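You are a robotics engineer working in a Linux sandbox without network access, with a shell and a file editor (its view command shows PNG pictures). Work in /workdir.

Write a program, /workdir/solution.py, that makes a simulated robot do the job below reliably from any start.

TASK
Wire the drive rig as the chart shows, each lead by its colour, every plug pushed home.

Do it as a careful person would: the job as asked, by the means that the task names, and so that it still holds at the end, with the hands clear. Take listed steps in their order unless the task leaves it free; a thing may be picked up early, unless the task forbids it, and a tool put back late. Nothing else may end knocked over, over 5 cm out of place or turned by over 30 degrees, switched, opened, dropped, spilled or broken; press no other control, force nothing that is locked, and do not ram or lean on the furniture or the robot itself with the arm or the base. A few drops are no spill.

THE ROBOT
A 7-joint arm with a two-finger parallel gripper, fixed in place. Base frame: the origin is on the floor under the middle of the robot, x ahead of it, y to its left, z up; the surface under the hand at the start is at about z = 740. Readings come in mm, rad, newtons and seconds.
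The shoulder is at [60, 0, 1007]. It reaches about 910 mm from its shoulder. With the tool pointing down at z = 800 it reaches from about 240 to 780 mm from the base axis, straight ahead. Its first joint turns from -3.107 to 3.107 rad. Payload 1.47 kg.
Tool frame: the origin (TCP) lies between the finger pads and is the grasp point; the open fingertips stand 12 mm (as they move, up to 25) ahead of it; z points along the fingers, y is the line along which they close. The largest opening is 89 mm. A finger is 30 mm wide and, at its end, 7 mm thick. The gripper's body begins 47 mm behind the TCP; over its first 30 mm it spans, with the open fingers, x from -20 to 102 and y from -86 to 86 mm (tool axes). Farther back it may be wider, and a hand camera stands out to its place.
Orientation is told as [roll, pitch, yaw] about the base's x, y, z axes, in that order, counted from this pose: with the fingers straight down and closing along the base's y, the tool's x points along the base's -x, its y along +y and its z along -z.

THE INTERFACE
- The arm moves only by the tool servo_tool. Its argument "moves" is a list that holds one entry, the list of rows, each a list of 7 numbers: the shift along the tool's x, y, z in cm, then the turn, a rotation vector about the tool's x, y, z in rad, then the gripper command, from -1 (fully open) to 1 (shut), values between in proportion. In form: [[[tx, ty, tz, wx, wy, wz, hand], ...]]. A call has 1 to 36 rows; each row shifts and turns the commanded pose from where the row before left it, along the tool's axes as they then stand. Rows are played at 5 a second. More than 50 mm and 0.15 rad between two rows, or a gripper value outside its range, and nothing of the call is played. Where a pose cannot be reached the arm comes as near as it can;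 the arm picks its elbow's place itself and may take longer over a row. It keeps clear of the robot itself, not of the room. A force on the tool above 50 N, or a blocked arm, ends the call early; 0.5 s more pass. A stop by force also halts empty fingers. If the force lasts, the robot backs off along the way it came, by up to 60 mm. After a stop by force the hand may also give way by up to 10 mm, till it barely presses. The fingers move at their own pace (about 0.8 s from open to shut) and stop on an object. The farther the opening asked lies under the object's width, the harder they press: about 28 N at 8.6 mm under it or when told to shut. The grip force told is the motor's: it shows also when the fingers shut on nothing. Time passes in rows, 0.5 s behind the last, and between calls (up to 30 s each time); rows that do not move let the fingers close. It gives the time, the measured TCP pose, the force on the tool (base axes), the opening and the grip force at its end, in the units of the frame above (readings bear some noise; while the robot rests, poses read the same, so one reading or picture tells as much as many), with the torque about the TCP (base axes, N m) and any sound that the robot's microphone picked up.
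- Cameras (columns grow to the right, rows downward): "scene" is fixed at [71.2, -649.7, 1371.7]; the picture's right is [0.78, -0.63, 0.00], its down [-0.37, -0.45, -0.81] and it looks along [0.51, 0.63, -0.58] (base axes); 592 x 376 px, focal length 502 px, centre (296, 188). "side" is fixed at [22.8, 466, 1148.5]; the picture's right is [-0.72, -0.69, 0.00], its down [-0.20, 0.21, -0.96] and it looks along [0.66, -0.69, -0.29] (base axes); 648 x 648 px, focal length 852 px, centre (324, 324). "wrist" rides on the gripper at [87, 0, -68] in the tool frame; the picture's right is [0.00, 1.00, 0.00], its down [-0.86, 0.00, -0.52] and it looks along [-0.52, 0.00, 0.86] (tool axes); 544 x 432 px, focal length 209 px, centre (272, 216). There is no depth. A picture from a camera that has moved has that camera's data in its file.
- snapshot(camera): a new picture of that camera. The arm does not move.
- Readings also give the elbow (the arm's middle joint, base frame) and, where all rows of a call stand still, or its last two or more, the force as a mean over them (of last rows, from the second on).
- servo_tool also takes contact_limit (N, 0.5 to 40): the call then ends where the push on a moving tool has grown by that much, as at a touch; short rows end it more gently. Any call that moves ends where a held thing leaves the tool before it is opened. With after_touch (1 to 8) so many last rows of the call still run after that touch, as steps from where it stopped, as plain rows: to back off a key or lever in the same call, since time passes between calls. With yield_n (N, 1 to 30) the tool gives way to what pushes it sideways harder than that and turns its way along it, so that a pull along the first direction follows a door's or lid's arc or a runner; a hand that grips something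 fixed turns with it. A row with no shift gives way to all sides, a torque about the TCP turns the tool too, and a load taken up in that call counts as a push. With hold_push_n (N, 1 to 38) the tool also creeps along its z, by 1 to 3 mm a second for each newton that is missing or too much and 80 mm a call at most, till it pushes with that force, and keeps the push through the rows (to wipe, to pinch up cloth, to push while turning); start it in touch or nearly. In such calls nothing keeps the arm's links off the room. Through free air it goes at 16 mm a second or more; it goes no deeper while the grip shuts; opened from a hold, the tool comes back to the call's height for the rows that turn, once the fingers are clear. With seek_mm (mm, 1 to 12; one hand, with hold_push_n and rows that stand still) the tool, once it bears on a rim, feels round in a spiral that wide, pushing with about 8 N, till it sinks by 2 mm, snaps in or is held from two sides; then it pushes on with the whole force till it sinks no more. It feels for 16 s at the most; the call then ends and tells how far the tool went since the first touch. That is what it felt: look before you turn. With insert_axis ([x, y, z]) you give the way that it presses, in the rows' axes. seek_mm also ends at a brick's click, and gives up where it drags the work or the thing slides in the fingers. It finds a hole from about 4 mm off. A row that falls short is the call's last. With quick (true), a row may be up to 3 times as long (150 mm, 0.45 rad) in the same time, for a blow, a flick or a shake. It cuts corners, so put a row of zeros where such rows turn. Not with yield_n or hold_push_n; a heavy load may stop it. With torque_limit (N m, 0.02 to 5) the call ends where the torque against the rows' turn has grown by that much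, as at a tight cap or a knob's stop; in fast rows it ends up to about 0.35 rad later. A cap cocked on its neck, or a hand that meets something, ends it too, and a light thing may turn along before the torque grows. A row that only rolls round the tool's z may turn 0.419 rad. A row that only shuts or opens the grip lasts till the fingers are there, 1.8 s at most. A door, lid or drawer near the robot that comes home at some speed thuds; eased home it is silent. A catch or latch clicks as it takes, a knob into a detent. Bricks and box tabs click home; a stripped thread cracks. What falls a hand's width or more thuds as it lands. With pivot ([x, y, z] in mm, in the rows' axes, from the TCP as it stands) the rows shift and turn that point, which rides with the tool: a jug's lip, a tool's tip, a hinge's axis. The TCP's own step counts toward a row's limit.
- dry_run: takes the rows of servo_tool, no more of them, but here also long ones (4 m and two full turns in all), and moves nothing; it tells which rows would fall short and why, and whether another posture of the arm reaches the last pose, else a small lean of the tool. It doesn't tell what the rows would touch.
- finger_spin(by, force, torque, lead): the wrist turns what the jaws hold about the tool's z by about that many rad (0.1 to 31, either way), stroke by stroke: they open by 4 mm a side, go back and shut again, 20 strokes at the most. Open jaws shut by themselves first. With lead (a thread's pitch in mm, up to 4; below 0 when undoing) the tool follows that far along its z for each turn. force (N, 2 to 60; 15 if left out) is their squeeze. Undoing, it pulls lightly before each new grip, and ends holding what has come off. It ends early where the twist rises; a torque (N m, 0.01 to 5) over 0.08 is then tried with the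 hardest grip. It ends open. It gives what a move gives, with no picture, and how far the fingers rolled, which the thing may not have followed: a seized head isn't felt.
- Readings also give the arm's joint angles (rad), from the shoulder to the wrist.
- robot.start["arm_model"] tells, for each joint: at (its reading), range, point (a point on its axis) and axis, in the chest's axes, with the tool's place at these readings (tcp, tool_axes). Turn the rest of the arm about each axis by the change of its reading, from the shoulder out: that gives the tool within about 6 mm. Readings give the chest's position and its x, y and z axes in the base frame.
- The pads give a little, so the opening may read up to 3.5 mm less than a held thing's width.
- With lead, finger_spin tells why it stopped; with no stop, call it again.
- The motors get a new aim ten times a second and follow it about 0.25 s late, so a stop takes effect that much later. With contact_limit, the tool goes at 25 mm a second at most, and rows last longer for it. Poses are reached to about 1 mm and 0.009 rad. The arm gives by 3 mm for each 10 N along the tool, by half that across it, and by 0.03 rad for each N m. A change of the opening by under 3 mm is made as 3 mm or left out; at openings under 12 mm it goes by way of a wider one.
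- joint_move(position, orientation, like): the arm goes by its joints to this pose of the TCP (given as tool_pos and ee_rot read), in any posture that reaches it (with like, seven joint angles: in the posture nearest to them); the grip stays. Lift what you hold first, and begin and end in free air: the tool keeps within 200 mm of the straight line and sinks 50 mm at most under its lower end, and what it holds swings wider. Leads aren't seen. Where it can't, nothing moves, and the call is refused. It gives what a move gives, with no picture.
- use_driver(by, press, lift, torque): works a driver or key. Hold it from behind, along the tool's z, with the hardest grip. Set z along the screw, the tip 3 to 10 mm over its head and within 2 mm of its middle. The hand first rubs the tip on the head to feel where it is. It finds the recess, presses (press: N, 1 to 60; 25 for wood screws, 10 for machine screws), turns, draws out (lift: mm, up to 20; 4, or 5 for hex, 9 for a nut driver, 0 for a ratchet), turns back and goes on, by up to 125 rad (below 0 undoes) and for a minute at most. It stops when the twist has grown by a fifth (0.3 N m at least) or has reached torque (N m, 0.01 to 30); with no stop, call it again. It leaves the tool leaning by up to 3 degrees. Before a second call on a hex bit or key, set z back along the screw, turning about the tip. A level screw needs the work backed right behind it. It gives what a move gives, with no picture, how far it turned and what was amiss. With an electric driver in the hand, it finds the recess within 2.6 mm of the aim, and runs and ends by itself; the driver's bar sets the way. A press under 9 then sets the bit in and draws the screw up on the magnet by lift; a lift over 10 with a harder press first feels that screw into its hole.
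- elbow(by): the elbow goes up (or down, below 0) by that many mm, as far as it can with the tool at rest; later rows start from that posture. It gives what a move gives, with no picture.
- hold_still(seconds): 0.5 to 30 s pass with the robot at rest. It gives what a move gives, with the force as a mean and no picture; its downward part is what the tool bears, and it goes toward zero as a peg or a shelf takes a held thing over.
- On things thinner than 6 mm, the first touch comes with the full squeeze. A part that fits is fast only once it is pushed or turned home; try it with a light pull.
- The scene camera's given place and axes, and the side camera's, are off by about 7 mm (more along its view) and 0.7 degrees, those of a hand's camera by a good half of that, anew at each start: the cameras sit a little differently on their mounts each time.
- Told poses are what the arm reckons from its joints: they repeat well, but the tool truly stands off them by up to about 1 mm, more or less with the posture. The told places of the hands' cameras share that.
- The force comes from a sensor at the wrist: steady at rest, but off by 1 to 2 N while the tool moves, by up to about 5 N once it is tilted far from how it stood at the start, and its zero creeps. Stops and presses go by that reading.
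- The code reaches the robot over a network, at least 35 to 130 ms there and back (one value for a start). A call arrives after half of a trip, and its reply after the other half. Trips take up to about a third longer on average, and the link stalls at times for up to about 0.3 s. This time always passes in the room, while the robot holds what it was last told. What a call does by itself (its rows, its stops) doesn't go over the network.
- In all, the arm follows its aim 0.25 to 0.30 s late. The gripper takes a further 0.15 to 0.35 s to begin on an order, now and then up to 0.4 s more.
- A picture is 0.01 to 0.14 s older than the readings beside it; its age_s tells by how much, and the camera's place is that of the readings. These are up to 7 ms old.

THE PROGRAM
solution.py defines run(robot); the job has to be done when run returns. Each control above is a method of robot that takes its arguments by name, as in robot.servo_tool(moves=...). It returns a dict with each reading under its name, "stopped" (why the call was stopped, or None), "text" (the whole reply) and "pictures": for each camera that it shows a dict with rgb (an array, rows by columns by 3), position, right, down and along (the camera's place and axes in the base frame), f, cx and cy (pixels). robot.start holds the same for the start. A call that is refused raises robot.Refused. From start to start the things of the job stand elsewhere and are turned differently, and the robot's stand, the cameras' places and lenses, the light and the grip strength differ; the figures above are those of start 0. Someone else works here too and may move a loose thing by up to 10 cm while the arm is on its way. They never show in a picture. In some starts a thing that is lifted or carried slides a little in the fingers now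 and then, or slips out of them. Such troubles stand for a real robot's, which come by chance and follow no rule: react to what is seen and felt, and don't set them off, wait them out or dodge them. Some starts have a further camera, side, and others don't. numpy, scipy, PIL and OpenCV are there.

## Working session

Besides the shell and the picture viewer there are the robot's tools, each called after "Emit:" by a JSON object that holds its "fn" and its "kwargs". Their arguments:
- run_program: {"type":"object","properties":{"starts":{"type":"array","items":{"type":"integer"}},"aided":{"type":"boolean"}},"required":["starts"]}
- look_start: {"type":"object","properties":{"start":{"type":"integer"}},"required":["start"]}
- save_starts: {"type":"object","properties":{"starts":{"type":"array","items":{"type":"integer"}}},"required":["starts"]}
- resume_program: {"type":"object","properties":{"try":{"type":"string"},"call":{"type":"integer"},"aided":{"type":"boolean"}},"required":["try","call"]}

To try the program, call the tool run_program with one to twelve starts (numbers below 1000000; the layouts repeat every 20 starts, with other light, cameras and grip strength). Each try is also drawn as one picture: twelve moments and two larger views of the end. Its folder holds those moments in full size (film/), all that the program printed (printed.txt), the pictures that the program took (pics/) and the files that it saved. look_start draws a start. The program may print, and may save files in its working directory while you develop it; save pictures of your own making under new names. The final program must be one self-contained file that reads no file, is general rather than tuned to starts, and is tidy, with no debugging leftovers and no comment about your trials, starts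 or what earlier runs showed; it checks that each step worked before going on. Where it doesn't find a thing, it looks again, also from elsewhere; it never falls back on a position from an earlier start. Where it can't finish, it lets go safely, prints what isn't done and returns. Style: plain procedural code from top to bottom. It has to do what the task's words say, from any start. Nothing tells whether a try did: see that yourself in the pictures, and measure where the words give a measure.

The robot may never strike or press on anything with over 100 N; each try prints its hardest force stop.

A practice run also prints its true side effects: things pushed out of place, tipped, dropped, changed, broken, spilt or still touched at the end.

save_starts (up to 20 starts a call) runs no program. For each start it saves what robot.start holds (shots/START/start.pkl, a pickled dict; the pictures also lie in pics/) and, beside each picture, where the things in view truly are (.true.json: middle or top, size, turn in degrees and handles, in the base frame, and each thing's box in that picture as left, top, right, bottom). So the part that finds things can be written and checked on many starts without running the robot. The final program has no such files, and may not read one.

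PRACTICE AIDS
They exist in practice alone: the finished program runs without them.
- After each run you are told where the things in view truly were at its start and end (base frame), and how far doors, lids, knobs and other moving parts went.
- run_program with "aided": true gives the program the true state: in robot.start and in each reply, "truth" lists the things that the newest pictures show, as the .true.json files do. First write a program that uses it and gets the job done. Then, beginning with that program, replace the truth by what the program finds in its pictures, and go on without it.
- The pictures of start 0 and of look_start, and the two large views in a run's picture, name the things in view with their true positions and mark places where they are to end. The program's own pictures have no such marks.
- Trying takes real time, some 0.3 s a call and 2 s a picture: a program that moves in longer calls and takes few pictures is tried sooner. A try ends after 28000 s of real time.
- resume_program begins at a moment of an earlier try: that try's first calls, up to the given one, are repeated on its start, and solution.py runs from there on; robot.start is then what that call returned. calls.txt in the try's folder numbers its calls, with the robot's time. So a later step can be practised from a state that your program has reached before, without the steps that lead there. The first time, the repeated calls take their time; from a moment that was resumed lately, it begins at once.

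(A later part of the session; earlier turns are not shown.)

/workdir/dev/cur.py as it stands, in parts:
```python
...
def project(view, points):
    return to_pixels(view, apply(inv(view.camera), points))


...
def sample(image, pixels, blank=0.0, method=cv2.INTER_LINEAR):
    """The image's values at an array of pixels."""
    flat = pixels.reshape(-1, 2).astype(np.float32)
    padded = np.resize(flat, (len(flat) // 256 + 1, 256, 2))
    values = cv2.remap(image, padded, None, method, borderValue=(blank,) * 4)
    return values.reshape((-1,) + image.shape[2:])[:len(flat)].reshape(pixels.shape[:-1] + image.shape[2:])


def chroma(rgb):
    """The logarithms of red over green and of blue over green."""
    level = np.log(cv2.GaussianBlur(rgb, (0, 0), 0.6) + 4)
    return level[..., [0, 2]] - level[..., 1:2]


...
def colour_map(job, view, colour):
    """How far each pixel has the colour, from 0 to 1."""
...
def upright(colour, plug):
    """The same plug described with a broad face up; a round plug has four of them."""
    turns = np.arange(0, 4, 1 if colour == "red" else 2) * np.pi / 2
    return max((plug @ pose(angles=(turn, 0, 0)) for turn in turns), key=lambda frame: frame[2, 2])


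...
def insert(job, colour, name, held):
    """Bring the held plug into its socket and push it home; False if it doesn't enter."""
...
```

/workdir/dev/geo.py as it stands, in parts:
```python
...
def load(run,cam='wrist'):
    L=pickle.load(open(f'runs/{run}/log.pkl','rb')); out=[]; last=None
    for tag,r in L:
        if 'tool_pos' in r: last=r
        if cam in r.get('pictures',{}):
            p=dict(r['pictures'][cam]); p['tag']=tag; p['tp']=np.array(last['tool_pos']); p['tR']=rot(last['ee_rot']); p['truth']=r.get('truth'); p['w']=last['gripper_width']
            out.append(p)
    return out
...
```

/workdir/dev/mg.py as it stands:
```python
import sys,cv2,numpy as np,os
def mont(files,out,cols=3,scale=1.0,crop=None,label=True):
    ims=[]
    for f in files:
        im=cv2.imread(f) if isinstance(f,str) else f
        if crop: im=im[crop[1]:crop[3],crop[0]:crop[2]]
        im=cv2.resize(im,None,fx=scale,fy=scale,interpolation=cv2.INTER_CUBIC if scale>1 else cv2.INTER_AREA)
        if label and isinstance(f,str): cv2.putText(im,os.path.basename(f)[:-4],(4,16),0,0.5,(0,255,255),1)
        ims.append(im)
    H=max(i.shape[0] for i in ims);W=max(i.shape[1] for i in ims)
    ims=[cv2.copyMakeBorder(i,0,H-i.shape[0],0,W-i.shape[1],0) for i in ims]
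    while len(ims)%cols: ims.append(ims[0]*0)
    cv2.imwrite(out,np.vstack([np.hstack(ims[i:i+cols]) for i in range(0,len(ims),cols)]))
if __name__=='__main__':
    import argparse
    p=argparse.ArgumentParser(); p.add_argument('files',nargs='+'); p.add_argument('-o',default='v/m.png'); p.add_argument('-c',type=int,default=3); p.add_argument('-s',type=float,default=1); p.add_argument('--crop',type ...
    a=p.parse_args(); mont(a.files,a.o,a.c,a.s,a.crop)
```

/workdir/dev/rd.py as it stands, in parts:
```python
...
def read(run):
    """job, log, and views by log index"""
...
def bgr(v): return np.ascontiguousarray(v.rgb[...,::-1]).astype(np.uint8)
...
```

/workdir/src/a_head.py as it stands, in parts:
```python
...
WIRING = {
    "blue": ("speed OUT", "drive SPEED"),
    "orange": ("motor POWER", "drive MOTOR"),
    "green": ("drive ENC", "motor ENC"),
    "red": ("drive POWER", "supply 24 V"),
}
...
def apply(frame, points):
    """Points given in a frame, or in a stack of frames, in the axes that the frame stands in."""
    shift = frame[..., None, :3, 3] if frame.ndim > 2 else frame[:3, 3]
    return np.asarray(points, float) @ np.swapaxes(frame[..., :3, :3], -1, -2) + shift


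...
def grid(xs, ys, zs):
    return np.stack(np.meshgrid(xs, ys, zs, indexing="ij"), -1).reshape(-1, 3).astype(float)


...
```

View /workdir/v/sh.png

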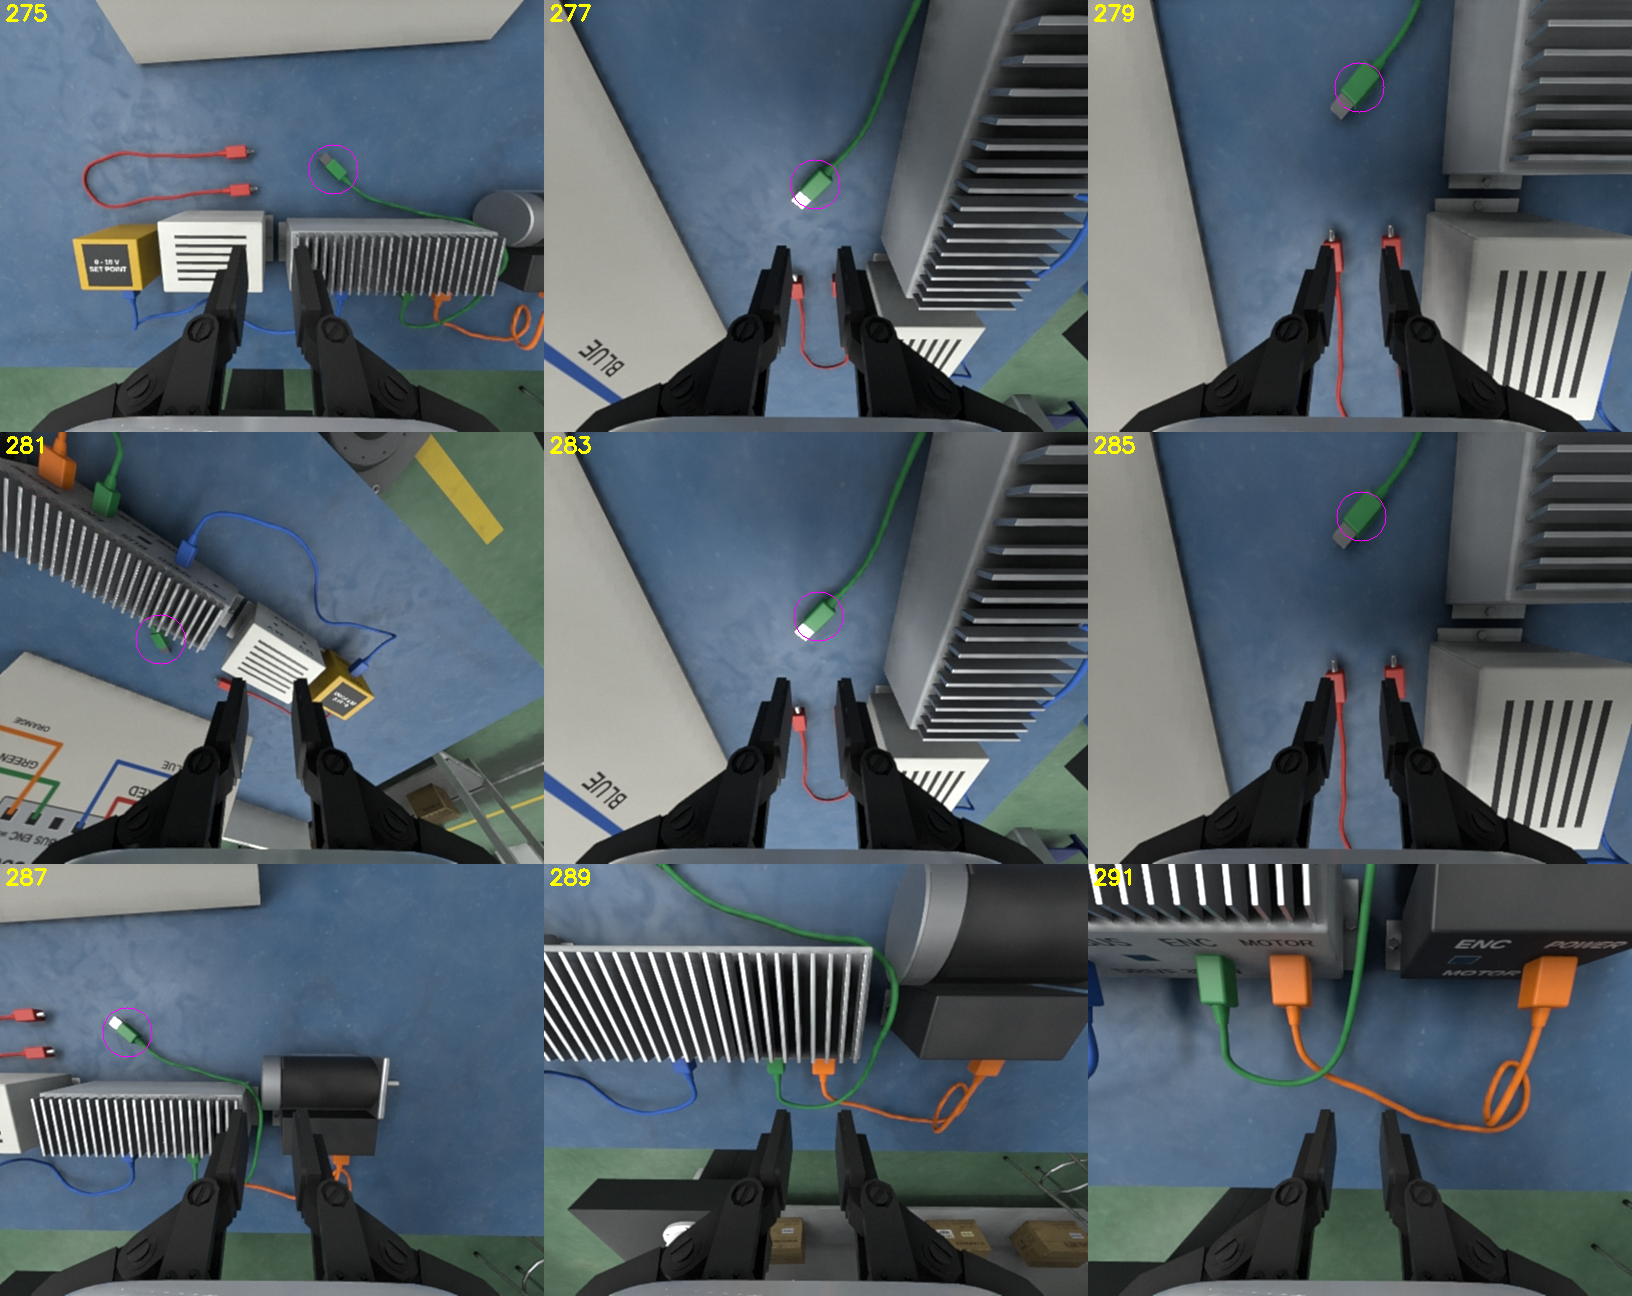

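```bash
cd /workdir && python3 - <<'EOF'
import sys; sys.path.insert(0,'dev')
from rd import *
job,L,V=read('010_start4'); print(job.colour_cast)
for n in (275,277,279):
    v=V[n]; u=project(v,np.array([[647.,-128,754]])); print(n,sample(v.rgb,u),sample(chroma(v.rgb)-job.colour_cast.astype(np.float32),u),sample(colour_map(job,v,'green'),u))
D=pickle.load(open('dev/loose.pkl','rb'))
for c in WIRING:
    P=[]
    for d in D:
        if d['colour']==c:
            for v in d['views']:
                T=upright('red',d['T']); u=project(v,apply(T,grid([-6,0,6],[-3,3],[7]))); P.append(np.median(sample(chroma(v.rgb.astype(np.float32)),u),0)-d['job'].colour_cast)
    P=np.array(P); print(c,len(P),'red pct',np.percentile(P[:,0],[0,3,50,97,100]).round(2),'blue pct',np.percentile(P[:,1],[0,3,50,97,100]).round(2))
    print(P[np.argsort(np.abs(P).sum(1))[:6]].round(2).tolist())
EOF
```

```text
[-0.025  0.008]
275 [[ 61.062 137.625  80.59 ]] [[-0.751 -0.527]] [1.]
277 [[106.53  162.687 117.029]] [[-0.388 -0.328]] [0.189]
279 [[ 57.    120.033  71.594]] [[-0.683 -0.501]] [1.]
blue 67 red pct [-0.55 -0.55 -0.38 -0.25 -0.17] blue pct [0.37 0.44 0.51 0.61 0.61]
[[-0.17, 0.37], [-0.25, 0.45], [-0.25, 0.44], [-0.25, 0.45], [-0.26, 0.44], [-0.26, 0.45]]
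orange 70 red pct [0.33 0.5  0.58 0.63 0.63] blue pct [-1.03 -1.   -0.82 -0.54 -0.39]
[[0.33, -0.39], [0.43, -0.44], [0.5, -0.54], [0.5, -0.55], [0.53, -0.54], [0.53, -0.55]]
green 62 red pct [-0.82 -0.8  -0.65 -0.49 -0.48] blue pct [-0.56 -0.56 -0.47 -0.38 -0.36]
[[-0.49, -0.36], [-0.49, -0.36], [-0.48, -0.39], [-0.48, -0.39], [-0.49, -0.38], [-0.51, -0.4]]
red 74 red pct [0.68 0.72 0.9  1.12 1.15] blue pct [-0.13 -0.11 -0.07 -0.05 -0.04]
[[0.68, -0.06], [0.68, -0.06], [0.73, -0.06], [0.72, -0.06], [0.72, -0.06], [0.74, -0.04]]
```

```bash
cd /workdir && python3 - <<'EOF'
import sys; sys.path.insert(0,'dev')
from rd import *
for run in ['010_start4','010_start1','010_start11','010_start3']:
    job,L,V=read(run); P=[]
    for v in list(V.values())[:40]:
        c=(chroma(v.rgb)-job.colour_cast)[::4,::4].reshape(-1,2); P.append(c[(c[:,0]<-0.1)&(c[:,1]<-0.1)&(c[:,0]>-.55)])
    P=np.concatenate(P); print(run,len(P),np.percentile(P[:,0],[2,20,50,80]).round(2),np.percentile(P[:,1],[2,20,50,80]).round(2))
EOF
```

```text
010_start4 84981 [-0.28 -0.25 -0.22 -0.19] [-0.24 -0.22 -0.2  -0.18]
010_start1 70041 [-0.3  -0.27 -0.24 -0.2 ] [-0.23 -0.21 -0.19 -0.16]
010_start11 64683 [-0.29 -0.26 -0.23 -0.2 ] [-0.24 -0.22 -0.2  -0.18]
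010_start3 91343 [-0.29 -0.25 -0.23 -0.19] [-0.24 -0.22 -0.2  -0.18]
```

```bash
cd /workdir && python3 - <<'EOF'
import sys; sys.path.insert(0,'dev')
from rd import *
ims=[]
for run in ['010_start1','010_start3','010_start11']:
    job,L,V=read(run)
    k=[i for i,(n,a,r) in enumerate(L) if n=='#find_plug' and a['args'][1]=='red'][-1]; n0=L[k][1]['n0']
    vs=[v for n,v in V.items() if n0-4<=n]
    ims.append(np.hstack([bgr(v) for v in (vs[0],vs[1],vs[5])]))
cv2.imwrite('v/sh.png',np.vstack(ims))
import json
for s in range(20):
    T={}
    for f in glob.glob(f'shots/{s}/pics/*.true.json'):
        j=json.load(open(f)); j=j if isinstance(j,list) else j.get('things',j)
        for t in j:
            T[(t['name'],tuple(t['centre']))]=t
    if s==0: print(list(T)); 
EOF
sed -n 1,32p dev/t3.py
```

```text
[('blue rig lead', (461.0, 9.0, 743.0)), ('blue plug', (466.0, -117.0, 747.0)), ('blue plug', (512.0, -106.0, 747.0)), ('red rig lead', (733.0, 15.0, 743.0)), ('red plug', (724.0, -108.0, 747.0)), ('green rig lead', (710.0, -355.0, 743.0)), ('green plug', (728.0, -227.0, 747.0)), ('green plug', (768.0, -254.0, 747.0)), ('orange rig lead', (504.0, -376.0, 743.0)), ('orange plug', (460.0, -266.0, 747.0)), ('orange plug', (505.0, -247.0, 747.0))]
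import sys,time; sys.path.insert(0,'dev')
from rd import *
import geo
# orthophotos of plugs at the top plane (z=754) and nose plane, averaged over many views, in the truth frame
c0=np.array([0.7,-3.65,5.2,-0.0004,-0.003,0.008])
acc={c:[] for c in WIRING}
for run in ['007_start0','007_start1','007_start2']:
    job,L,V=read(run); V=list(V.values())
    for k,col in enumerate(WIRING):
        for t in truth_plugs(L,col):
            T=pose(t['centre'],(0,0,np.radians(t['yaw']+90)))
            ims=[]
            for v in V[9+2*k:11+2*k]:
                row=[]
                for z in (7+job.rig[2,3]-740,3.5+job.rig[2,3]-740):
                    P=np.stack(np.meshgrid(np.arange(-30,30,0.125),np.arange(-14,14,0.125),[z]),-1)[:,:,0]
                    row.append(sample(v.rgb,project(v,apply(T,P)),0,cv2.INTER_CUBIC))
                ims.append(row)
            acc[col].append(np.mean(ims,0))
out=[]
for col in WIRING:
    for a in acc[col][:4]:
        im=np.ascontiguousarray(np.clip(a[0],0,255)[...,::-1]).astype(np.uint8)
        for x in range(-25,30,5): cv2.line(im,((x+30)*8,0),((x+30)*8,224 if x%10==0 else 30),(0,255,255) if x==0 else (255,255,255),1)
        out.append(im)
mont(out,'v/m.png',4)
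job,L,V=read('007_start1'); V=list(V.values())
ims=[]
for v in (V[1],V[9],V[5]):
    ch=chroma(v.rgb)-job.colour_cast
    ims+=[bgr(v),cv2.applyColorMap(np.uint8(np.clip((ch[...,1]-0.1)*400,0,255)),cv2.COLORMAP_JET),cv2.applyColorMap(np.uint8(np.clip((ch[...,1]+0.6*ch[...,0]+0.1)*500,0,255)),cv2.COLORMAP_JET)]
mont(ims,'v/m2.png',3)
```

View /workdir/v/sh.png

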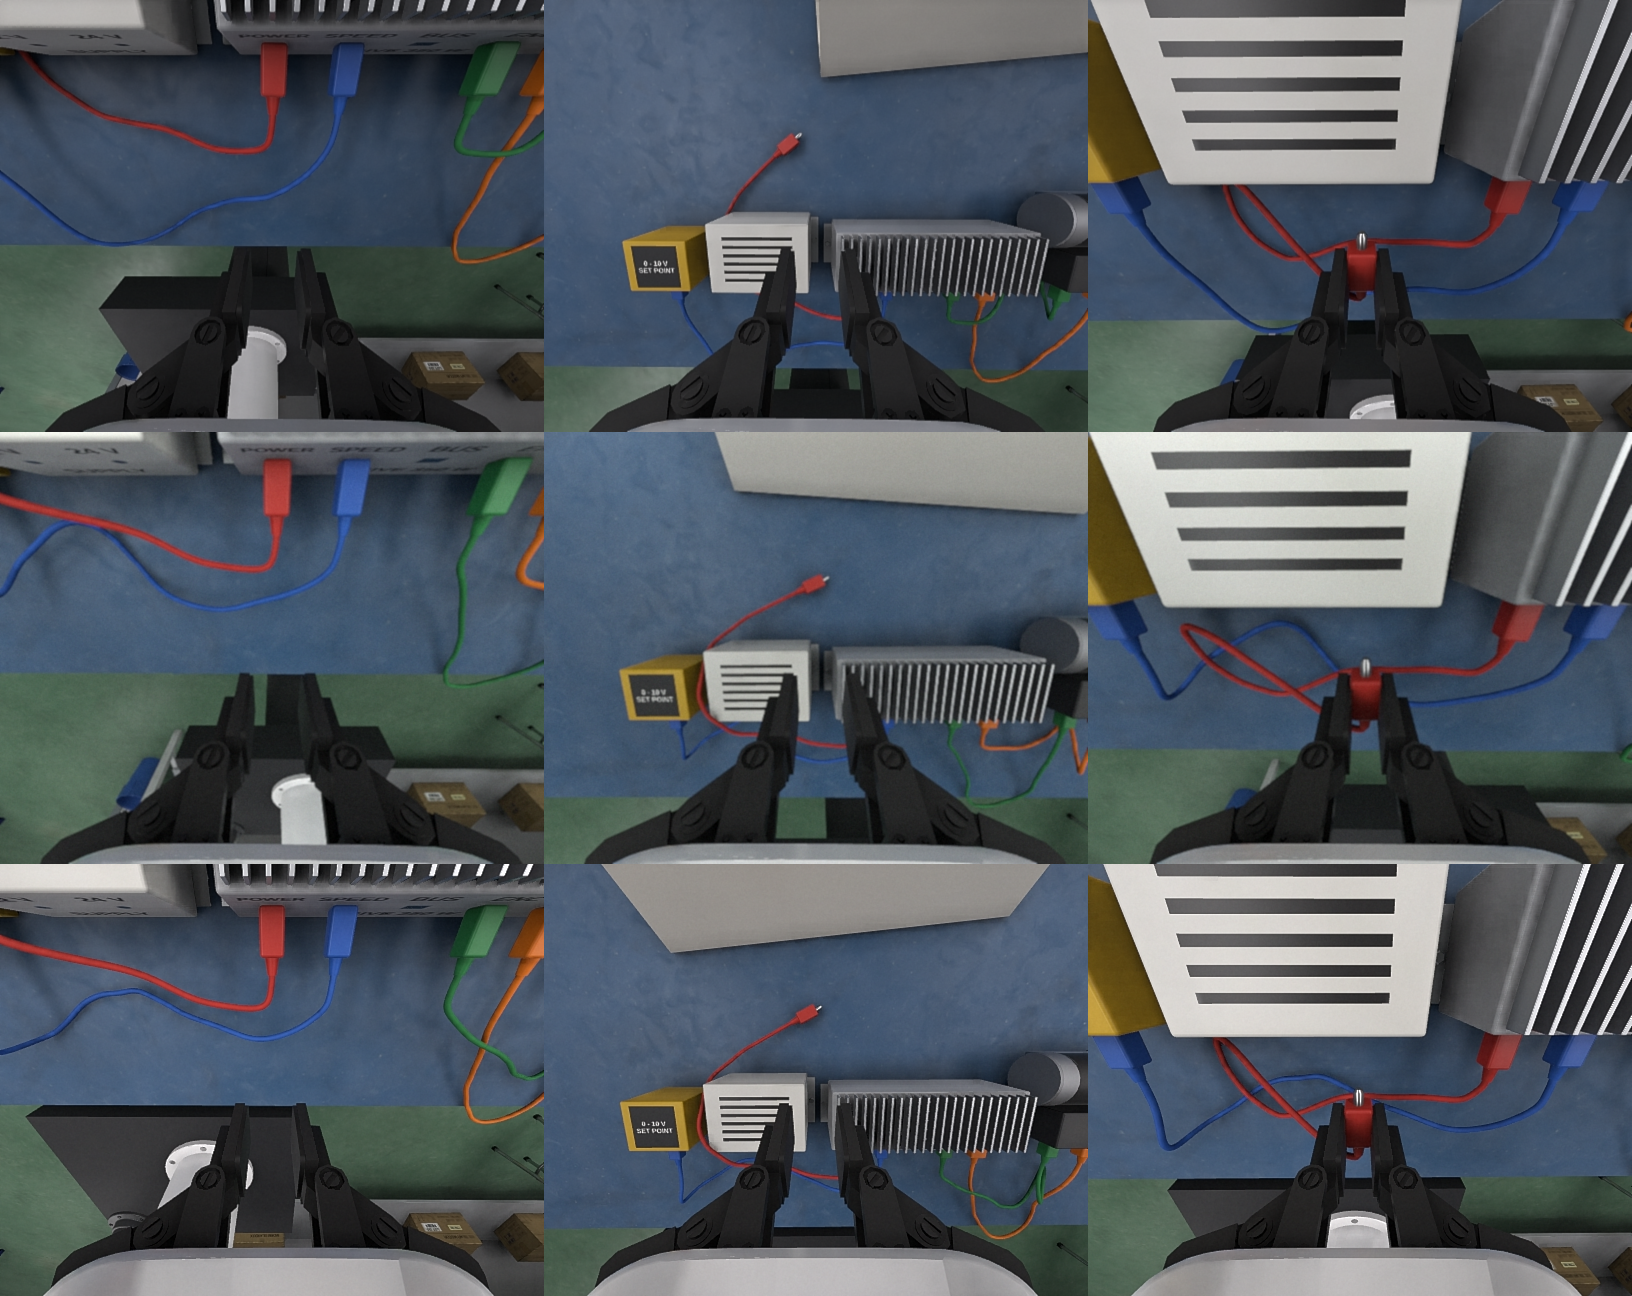

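```bash
cd /workdir && python3 - <<'EOF'
import sys; sys.path.insert(0,'dev')
from rd import *
for run in ['010_start1','010_start2','010_start3','010_start4','010_start11','010_start13']:
    L,j=pickle.load(open(f'runs/{run}/log.pkl','rb')); prev=None; seen=0
    for i,(n,a,r) in enumerate(L):
        if n=='servo_tool':
            k=[k for k in r if 'reach' in k]
            if k and seen<3: seen+=1; print(run,i,len(a['moves'][0]),prev['tool_pos'],np.round(prev['ee_rot'],2),np.round(prev['joint angles'],1),'->',r['tool_pos'],np.round(r['ee_rot'],2),np.round(r['joint angles'],2),k,str(r[k[0]])[:200])
            prev=r
    print(run,[ (r['clock']) for n,a,r in L[:24] if n=='snapshot'])
print([ (q['range']) for q in L[0][2]['arm_model']['joints']] if 'joints' in L[0][2]['arm_model'] else L[0][2]['arm_model'])
EOF
```

```text
Traceback (most recent call last):
  File "<stdin>", line 10, in <module>
KeyError: 'clock'
```

```bash
cd /workdir && python3 - <<'EOF'
import sys; sys.path.insert(0,'dev')
from rd import *
for run in ['010_start1','010_start2','010_start3','010_start4','010_start11','010_start13']:
    L,j=pickle.load(open(f'runs/{run}/log.pkl','rb')); prev=None; seen=0
    for i,(n,a,r) in enumerate(L):
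        if n=='servo_tool':
            k=[k for k in r if 'reach' in k]
            if k and seen<3: seen+=1; print(run,i,len(a['moves'][0]),prev['tool_pos'],np.round(prev['ee_rot'],2),np.round(prev['joint angles'],1),'->',r['tool_pos'],np.round(r['ee_rot'],2),np.round(r['joint angles'],2),k,str(r[k[0]])[:200])
            prev=r
    print(run,[ (r['clock']) for n,a,r in L[:24] if n=='servo_tool'])
print(str(L[0][2]['arm_model'])[:1200])
EOF
```

```text
010_start1 [7.8, 10.4, 15.2, 17.7, 25.6, 28.9, 37.6, 39.4, 42.8, 45.1, 48.5, 51.4]
010_start2 [7.8, 10.4, 14.2, 16.9, 24.8, 27.9, 35.8, 37.6, 41.1, 43.5, 47.0, 49.9]
010_start3 118 6 [401.8, -164.9, 939.6] [ 0.   -0.    3.14] [-2.3  0.8  2.   2.4 -0.7  1.3  0.2] -> [322.7, -115.2, 888.3] [0.   0.35 3.14] [-2.82  1.25  2.15  2.97 -1.03  1.    0.2 ] ['out of reach, approached as far as the arm can'] row 4 (row 4: the arm would meet the robot's body; short by 26.0 mm and 0.0 rad)
010_start3 162 8 [349.4, -54.7, 849.5] [-0.   -0.    3.14] [-2.3  0.7  2.1  2.8 -0.8  1.   0.4] -> [283.6, -147.2, 898.7] [-0.    0.35  3.14] [-2.94  1.52  2.12  2.96 -1.04  1.26  0.06] ['out of reach, approached as far as the arm can'] row 6 (row 6: the arm would meet the robot's body; short by 37.0 mm and 0.0 rad)
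010_start3 [2.0, 5.6, 8.3, 16.2, 19.7, 27.6, 29.4, 32.9, 35.3, 38.9, 41.8]
010_start4 445 20 [403.4, 175.3, 938.1] [ 0.    0.   -3.14] [-1.1 -1.1  1.2  2.3  1.   1.5 -0.3] -> [556.1, -425.9, 939.8] [ 0.    0.3  -3.14] [-3.06 -1.19  1.54  1.45  1.49  1.58 -1.38] ['out of reach, approached as far as the arm can'] row 17 (row 17: joint 1 at its end (1 is at the shoulder); short by 27.0 mm and 0.017 rad)
010_start4 451 18 [687.4, -30.7, 823.0] [0.   0.35 1.57] [-2.3 -1.6  1.4  1.4  1.4  1.5  1. ] -> [448.8, -449.6, 931.1] [0.05 0.01 2.9 ] [-3.06 -1.12  1.58  1.52  1.11  1.53 -1.21] ['out of reach, approached as far as the arm can'] row 15 (row 15: joint 1 at its end (1 is at the shoulder); short by 12.0 mm and 0.035 rad)
010_start4 [1.6, 5.4, 7.8, 10.7, 15.1, 18.5, 20.8, 24.2, 27.0, 35.5]
010_start11 [7.8, 10.5, 14.7, 17.4, 25.4, 28.6, 36.5, 38.2, 41.7, 44.1, 47.6, 50.6]
010_start13 305 9 [198.8, -182.8, 841.0] [-0.   -0.   -3.14] [ 0.1 -1.4 -1.1  2.9 -1.1  1.5 -0.1] -> [99.6, -183.8, 841.8] [0.   0.35 3.14] [-0.86 -1.73 -1.28  3.07 -1.02  1.54 -0.91] ['out of reach, approached as far as the arm can'] row 8 (row 8: the arm would meet the robot's body; short by 27.0 mm and 0.0 rad)
010_start13 [7.8, 10.4, 14.3, 16.7, 24.6, 27.8, 35.6, 37.2, 40.7, 43.1, 46.7, 49.4]
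{'at': [1.18473, -0.86638, -0.7737, 2.07956, -0.56915, 1.73224, -2.62306], 'range': [[-3.05433, 3.05433], [-2.02458, 2.05949], [-3.05433, 3.05433], [-0.05236, 3.15905], [-3.05433, 3.05433], [-1.65806, 3.10669], [-3.05433, 3.05433]], 'point': [[60.0, 0.0, 0.0], [60.0, 0.0, 0.0], [-24.1, -206.8, 189.8], [19.1, -198.1, 218.4], [324.4, -72.2, 337.8], [324.4, -72.2, 337.8], [390.4, -34.5, 240.8]], 'axis': [[0.0, 0.0, 1.0], [-0.9264, 0.3765, 0.0], [-0.2869, -0.7059, 0.6476], [-0.4922, 0.6886, 0.5325], [0.8575, 0.4888, 0.1606], [-0.4953, 0.8687, 0.0006], [-0.0004, 0.0004, -1.0]], 'slides': [False, False, False, False, False, False, False], 'tcp': [390.3, -34.5, 91.0], 'tool_axes': [[-1.0, 0.0004, 0.0004], [0.0004, 1.0, 0.0004], [-0.0004, 0.0004, -1.0]]}
```

```bash
cd /workdir && python3 - <<'EOF'
import sys; sys.path.insert(0,'dev')
from rd import *
for run in ['010_start3','010_start4','010_start11','010_start13']:
    L,j=pickle.load(open(f'runs/{run}/log.pkl','rb')); print(run)
    S=[(i,r) for i,(n,a,r) in enumerate(L) if n in('servo_tool','start')]
    for i,r in S[:12:2]+S[12::len(S)//14]: print('  ',i,np.round(r['tool_pos']),np.round(r['ee_rot'],1),np.round(r['joint angles'],1),np.round(r['elbow']))
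EOF
```

```text
010_start3
   0 [ 380. -248. 1072.] [0. 0. 0.] [-0.6 -0.2 -0.   2.  -0.   1.4  2.5] [  42.   11. 1304.]
   4 [ 450. -153.  850.] [ 0.  -0.   0.7] [-0.5  0.   0.1  2.4  0.   0.7  2.1] [ 113.  -21. 1299.]
   8 [456. 204. 901.] [ 0.   0.2 -1. ] [-0.   0.   0.4  2.2  0.3  0.9 -1.9] [ 109.   20. 1300.]
   11 [482. -46. 900.] [0.2 0.1 2.5] [-2.1  0.1  2.1  2.3 -0.4  0.9  0.9] [  95.  -31. 1301.]
   14 [ 575. -133.  940.] [-0.   0.4 -3.1] [-2.2 -0.1  1.9  2.2  0.3  0.6 -0.5] [ 126.    7. 1297.]
   18 [505.  -3. 900.] [ 0.3 -0.  -1.5] [-2.   0.4  2.   2.5 -0.6  0.6 -1.2] [  67.  -96. 1289.]
   25 [454. 177. 875.] [-0.  -0.  -0.7] [-1.3 -0.   1.7  2.3  0.   0.8 -2. ] [ 107.   24. 1300.]
   55 [475. 286. 802.] [ 0.  -0.  -3.1] [-2.  -0.4  2.6  2.1  0.3  0.8  0.4] [ 157.  132. 1256.]
   76 [294. 111. 849.] [ 0.  -0.  -3.1] [-1.9  0.8  2.3  2.9 -0.7  1.   1. ] [  35. -190. 1234.]
   105 [492.  17. 801.] [ 0.  -0.  -3.1] [-1.1  0.5  1.2  2.3 -0.6  0.8  0.5] [ 169. -110. 1261.]
   137 [428. -71. 767.] [-0.1 -0.  -0.9] [-1.7  1.1  1.5  2.5 -1.3  1.2 -1.5] [  90. -261. 1147.]
   160 [349. -55. 850.] [-0.  -0.   3.1] [-2.3  0.7  2.1  2.8 -0.8  1.   0.4] [ -31. -160. 1241.]
   189 [ 491. -110.  802.] [-0.   0.   3.1] [-1.6  1.   1.5  2.2 -1.2  1.2  0.5] [ 103. -258. 1149.]
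   221 [ 659. -128.  767.] [ 0.  -0.  -1.8] [-1.   1.3  1.3  1.5 -1.3  1.3 -0.9] [ 247. -222. 1072.]
   243 [ 578. -167.  940.] [-0.   0.3  3.1] [-1.7  1.   1.7  2.1 -1.2  1.1  0.4] [  81. -250. 1168.]
   273 [ 456. -205.  798.] [ 0.   0.6 -3.1] [-2.2  1.3  1.4  2.5 -1.9  0.7  0.5] [ -68. -257. 1086.]
   305 [650.  74. 786.] [ 0.  -0.   1.2] [-0.5  0.8  0.8  1.7 -0.7  1.   2.5] [ 288.  -89. 1177.]
   324 [398.  59. 870.] [-0.   0.  -3.1] [-1.7  0.8  1.9  2.6 -0.8  1.1  0.8] [  81. -201. 1226.]
   354 [455. 145. 826.] [-0.   0.1 -3.1] [-1.1  0.6  1.5  2.4 -0.9  0.8  1. ] [ 178. -131. 1247.]
   384 [ 398. -109.  870.] [0.  0.  3.1] [-2.   1.   1.9  2.5 -1.   1.3  0.5] [  -4. -235. 1178.]
010_start4
   0 [ 479. -223. 1119.] [-0. -0. -0.] [-0.5  0.  -0.   1.6  0.   1.5  2.7] [ 107.  -25. 1300.]
   4 [ 454. -306.  850.] [0.  0.  0.7] [-0.5  0.3 -0.1  2.1  0.   0.8  1.8] [ 162.  -69. 1278.]
   8 [464. 114. 860.] [ 0.2 -0.1  0.4] [-0.  -0.   0.2  2.4  0.4  0.7  2.6] [ 105.   10. 1301.]
   12 [ 578. -287.  939.] [0.  0.3 3.1] [-0.6  0.2  0.1  1.9  0.2  0.7 -0.7] [ 160.  -69. 1279.]
   16 [ 509. -156.  899.] [ 0.3 -0.  -1.5] [-0.4 -0.1  0.   2.4  0.2  0.5 -2.2] [  95.  -13. 1302.]
   23 [460.  24. 875.] [-0.   0.  -0.7] [-0.2 -0.1  0.2  2.4  0.   0.8 -2.4] [  84.    7. 1304.]
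   26 [424. -23. 848.] [-0.  -0.   3.1] [-0.6 -0.2  0.5  2.6  0.1  0.7 -0.2] [  69.   24. 1304.]
   84 [476. 136. 802.] [ 0.  -0.  -3.1] [-0.4  0.3  0.8  2.3 -0.3  0.7  0.6] [ 182.  -16. 1278.]
   131 [ 491. -134.  801.] [ 0.   0.  -3.1] [ 0.5  0.3 -0.8  2.3  0.3  0.6 -0.6] [ 184.   24. 1277.]
   184 [ 405. -315.  939.] [0.  0.  3.1] [ 1.5 -0.  -2.2  2.1 -0.   1.  -0.7] [  98.  -45. 1299.]
   242 [ 727. -120.  811.] [ 0. -0. -1.] [ 2.4 -1.1 -2.2  1.2 -0.9  1.2 -1.9] [ 298. -146. 1110.]
   286 [ 580. -316.  940.] [ 0.   0.4 -3.1] [ 0.2  0.4 -0.9  1.8  0.7  0.9 -1.1] [ 218.  -16. 1259.]
   333 [651.  -1. 823.] [0.  0.4 1.6] [ 0.   0.6  0.1  1.6 -0.5  1.   2. ] [ 270.    8. 1218.]
   380 [ 649. -107.  848.] [-0.   0.   1.6] [-0.7  0.7  0.7  1.6 -0.5  1.   1.7] [ 242. -112. 1214.]
   427 [650.  -3. 823.] [0.  0.3 1.6] [-0.3  0.7  0.5  1.6 -0.7  1.1  2.1] [ 275.  -38. 1210.]
   474 [644.  -9. 823.] [0.  0.4 1.6] [-2.1 -1.7  1.4  1.6  1.4  1.6  1. ] [253. 225. 982.]
   521 [ 646. -112.  848.] [ 0.  -0.   1.6] [-2.5 -1.1  1.8  1.6  1.1  1.3  0.8] [ 297.  127. 1135.]
   568 [ 577. -527.  938.] [0.  0.3 3.1] [-1.3  1.   0.8  0.9 -0.5  1.2 -0.7] [ 180. -241. 1134.]
   615 [407. 176. 939.] [0.  0.  3.1] [-1.  -0.9  1.2  2.3  0.9  1.4 -0.2] [ -18.  214. 1199.]
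   688 [666.  39. 847.] [ 0.  -0.   1.6] [ 0.3  0.6 -0.3  1.6  0.2  1.   1.5] [ 263.   42. 1221.]
010_start11
   0 [ 370.  121. 1122.] [0. 0. 0.] [ 1.3 -0.6 -0.6  2.  -0.3  1.6 -2.4] [  50. -140. 1270.]
   2 [ 480. -100. 1100.] [ 0.  -0.   0.1] [-0.  -0.2 -0.2  1.8 -0.   1.5  2.9] [  64.  -10. 1304.]
   7 [ 306. -146.  850.] [0.2 0.2 0.9] [-0.  -0.2 -0.4  2.6 -0.3  1.1  2. ] [  37.  -22. 1303.]
   10 [317. 113. 861.] [ 0.2 -0.1  0.4] [ 1.4 -1.3 -1.2  2.8 -1.   1.2 -2.5] [  52. -278. 1112.]
   13 [ 340. -238.  889.] [0.1 0.3 2. ] [ 0.1 -0.4 -0.7  2.6 -0.7  0.8  1.1] [ -19.  -38. 1292.]
   17 [431. -17. 941.] [ 0.   0.3 -3.1] [ 0.5 -0.6 -0.6  2.7 -0.5  0.7  0.3] [ -47.  -96. 1268.]
   21 [311.  23. 875.] [-0.  -0.  -0.7] [ 0.9 -1.  -0.9  2.8 -0.8  1.2 -1.7] [ -39. -205. 1199.]
   58 [339. 135. 803.] [ 0.  -0.  -3.1] [ 0.4 -0.2 -0.   2.8  0.   0.6  0.4] [  58.   -1. 1305.]
   97 [196. -65. 790.] [ 0.1 -0.4  1.2] [-0.2 -1.  -1.1  3.2 -0.7  1.   1.6] [-180.   -5. 1184.]
   130 [ 264. -132.  767.] [0.  0.  2.5] [ 0.5 -1.2 -1.5  3.  -1.4  1.2  1. ] [-146. -180. 1123.]
   155 [ 341. -132.  802.] [0.  0.1 3.1] [ 0.8 -1.2 -1.4  2.8 -1.4  1.2  0.5] [ -82. -237. 1118.]
   192 [ 329. -404.  804.] [-0.   0.   3.1] [ 0.9 -1.2 -1.6  2.1 -1.3  1.3 -0.2] [ -72. -250. 1099.]
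   228 [ 231. -230.  786.] [ 0.  -0.  -1.8] [ 0.4 -1.3 -1.5  2.8 -1.4  1.4 -1.4] [-185. -153. 1078.]
   266 [ 502. -156.  813.] [-0.1 -0.  -1.9] [ 0.4  0.4 -0.8  2.2  0.3  0.8 -1.8] [ 205.   22. 1266.]
   289 [ 331. -218.  802.] [-0.  -0.  -3.1] [ 0.3 -0.1 -1.   2.6 -0.1  0.6 -0.6] [  71.  -42. 1301.]
   325 [ 522. -151.  790.] [ 0.3  0.  -2.6] [ 0.5  0.3 -0.7  2.4 -0.1  0.2 -0.7] [ 196.   30. 1270.]
   358 [495. -68. 815.] [ 0.2 -0.1  1.7] [ 0.   0.3 -0.2  2.1  0.1  0.9  1.2] [ 190.   -7. 1274.]
   382 [343. -86. 808.] [ 0.2 -0.1  3.1] [ 0.1 -0.2 -0.3  2.7 -0.4  0.7  0.1] [  54.  -14. 1304.]
   409 [518.  89. 818.] [0.  0.3 1.6] [ 0.3  0.3  0.   2.1 -0.4  0.9  2.2] [ 189.   39. 1273.]
   440 [342.  -3. 802.] [0.1 0.  3.1] [ 0.1 -0.3 -0.1  2.9 -0.2  0.5  0.2] [  18.   -7. 1302.]
010_start13
   0 [ 390.  -34. 1098.] [0. 0. 0.] [ 1.2 -0.9 -0.8  2.1 -0.6  1.7 -2.6] [  19. -198. 1225.]
   2 [ 480. -100. 1098.] [ 0.  -0.   0.1] [ 0.  -0.2 -0.3  1.8 -0.   1.5  2.9] [  64.  -13. 1304.]
   7 [306. -93. 850.] [0.2 0.2 0.9] [ 0.1 -0.3 -0.4  2.7 -0.2  1.1  2.1] [  21.  -25. 1301.]
   10 [316. 167. 861.] [ 0.2 -0.1  0.4] [ 1.6 -1.2 -1.2  2.8 -1.   1.1 -2.3] [ 115. -265. 1132.]
   13 [ 340. -183.  891.] [0.1 0.3 2. ] [ 0.2 -0.5 -0.6  2.7 -0.8  0.9  1.3] [ -44.  -48. 1282.]
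   17 [430.  36. 940.] [-0.   0.4  3.1] [ 0.7 -0.6 -0.6  2.7 -0.6  0.7  0.6] [ -28. -108. 1270.]
   21 [311.  77. 875.] [ 0.  -0.  -0.7] [ 1.2 -0.9 -0.9  2.8 -0.7  1.1 -1.5] [  14. -213. 1210.]
   98 [241. -81. 840.] [-0.   0.  -3.1] [ 0.6 -1.7 -1.1  3.  -1.2  1.8  0.5] [-149. -211.  984.]
   187 [243.  52. 840.] [-0.  -0.   3.1] [ 1.  -1.3 -0.9  3.1 -0.9  1.4  1. ] [ -50. -259. 1103.]
   277 [ 264. -166.  811.] [ 0.  -0.  -1.2] [ 0.5 -1.5 -1.3  2.8 -1.3  1.5 -1.7] [-162. -193. 1053.]
   322 [ 222. -184.  767.] [-0.  -0.  -1.2] [ 0.3 -1.4 -1.5  2.9 -1.5  1.4 -1.9] [-198. -139. 1057.]
   371 [ 317. -169.  807.] [-0.1 -0.1  3.1] [ 0.8 -0.9 -1.4  2.6 -1.   1.1  0.1] [ -66. -190. 1198.]
   416 [ 311. -306.  795.] [ 0.1  0.6 -3.1] [ 0.3 -1.3 -1.8  2.6 -1.5  0.6 -0.2] [-188. -145. 1085.]
   447 [ 273. -305.  770.] [0.  0.1 3.1] [ 0.6 -0.8 -1.7  2.6 -1.2  0.8 -0.2] [ -89. -166. 1204.]
   495 [430.   5. 939.] [-0.   0.3  3.1] [ 0.6 -0.7 -0.6  2.7 -0.6  0.7  0.5] [ -39. -109. 1265.]
   548 [268. -40. 768.] [-0.   0.1  2.8] [ 0.6 -1.  -1.3  3.1 -1.4  0.9  1. ] [-103. -179. 1180.]
   595 [480. 124. 767.] [-0.   0.   3.1] [ 0.8  0.3 -0.5  2.4  0.3  0.5  0.1] [ 169.   76. 1273.]
   644 [245. -75. 841.] [ 0.  -0.   3.1] [ 0.2 -1.1 -0.8  3.1 -0.7  1.1  0.2] [-169.  -85. 1178.]
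   726 [244. -76. 841.] [ 0.  -0.   3.1] [ 0.1 -1.  -0.6  3.1 -0.6  1.1  0. ] [-163.  -50. 1198.]
   808 [ 249. -166.  870.] [0.  0.  3.1] [-0.1 -0.8 -0.7  2.9 -0.6  1.  -0.3] [-132.  -24. 1233.]
```

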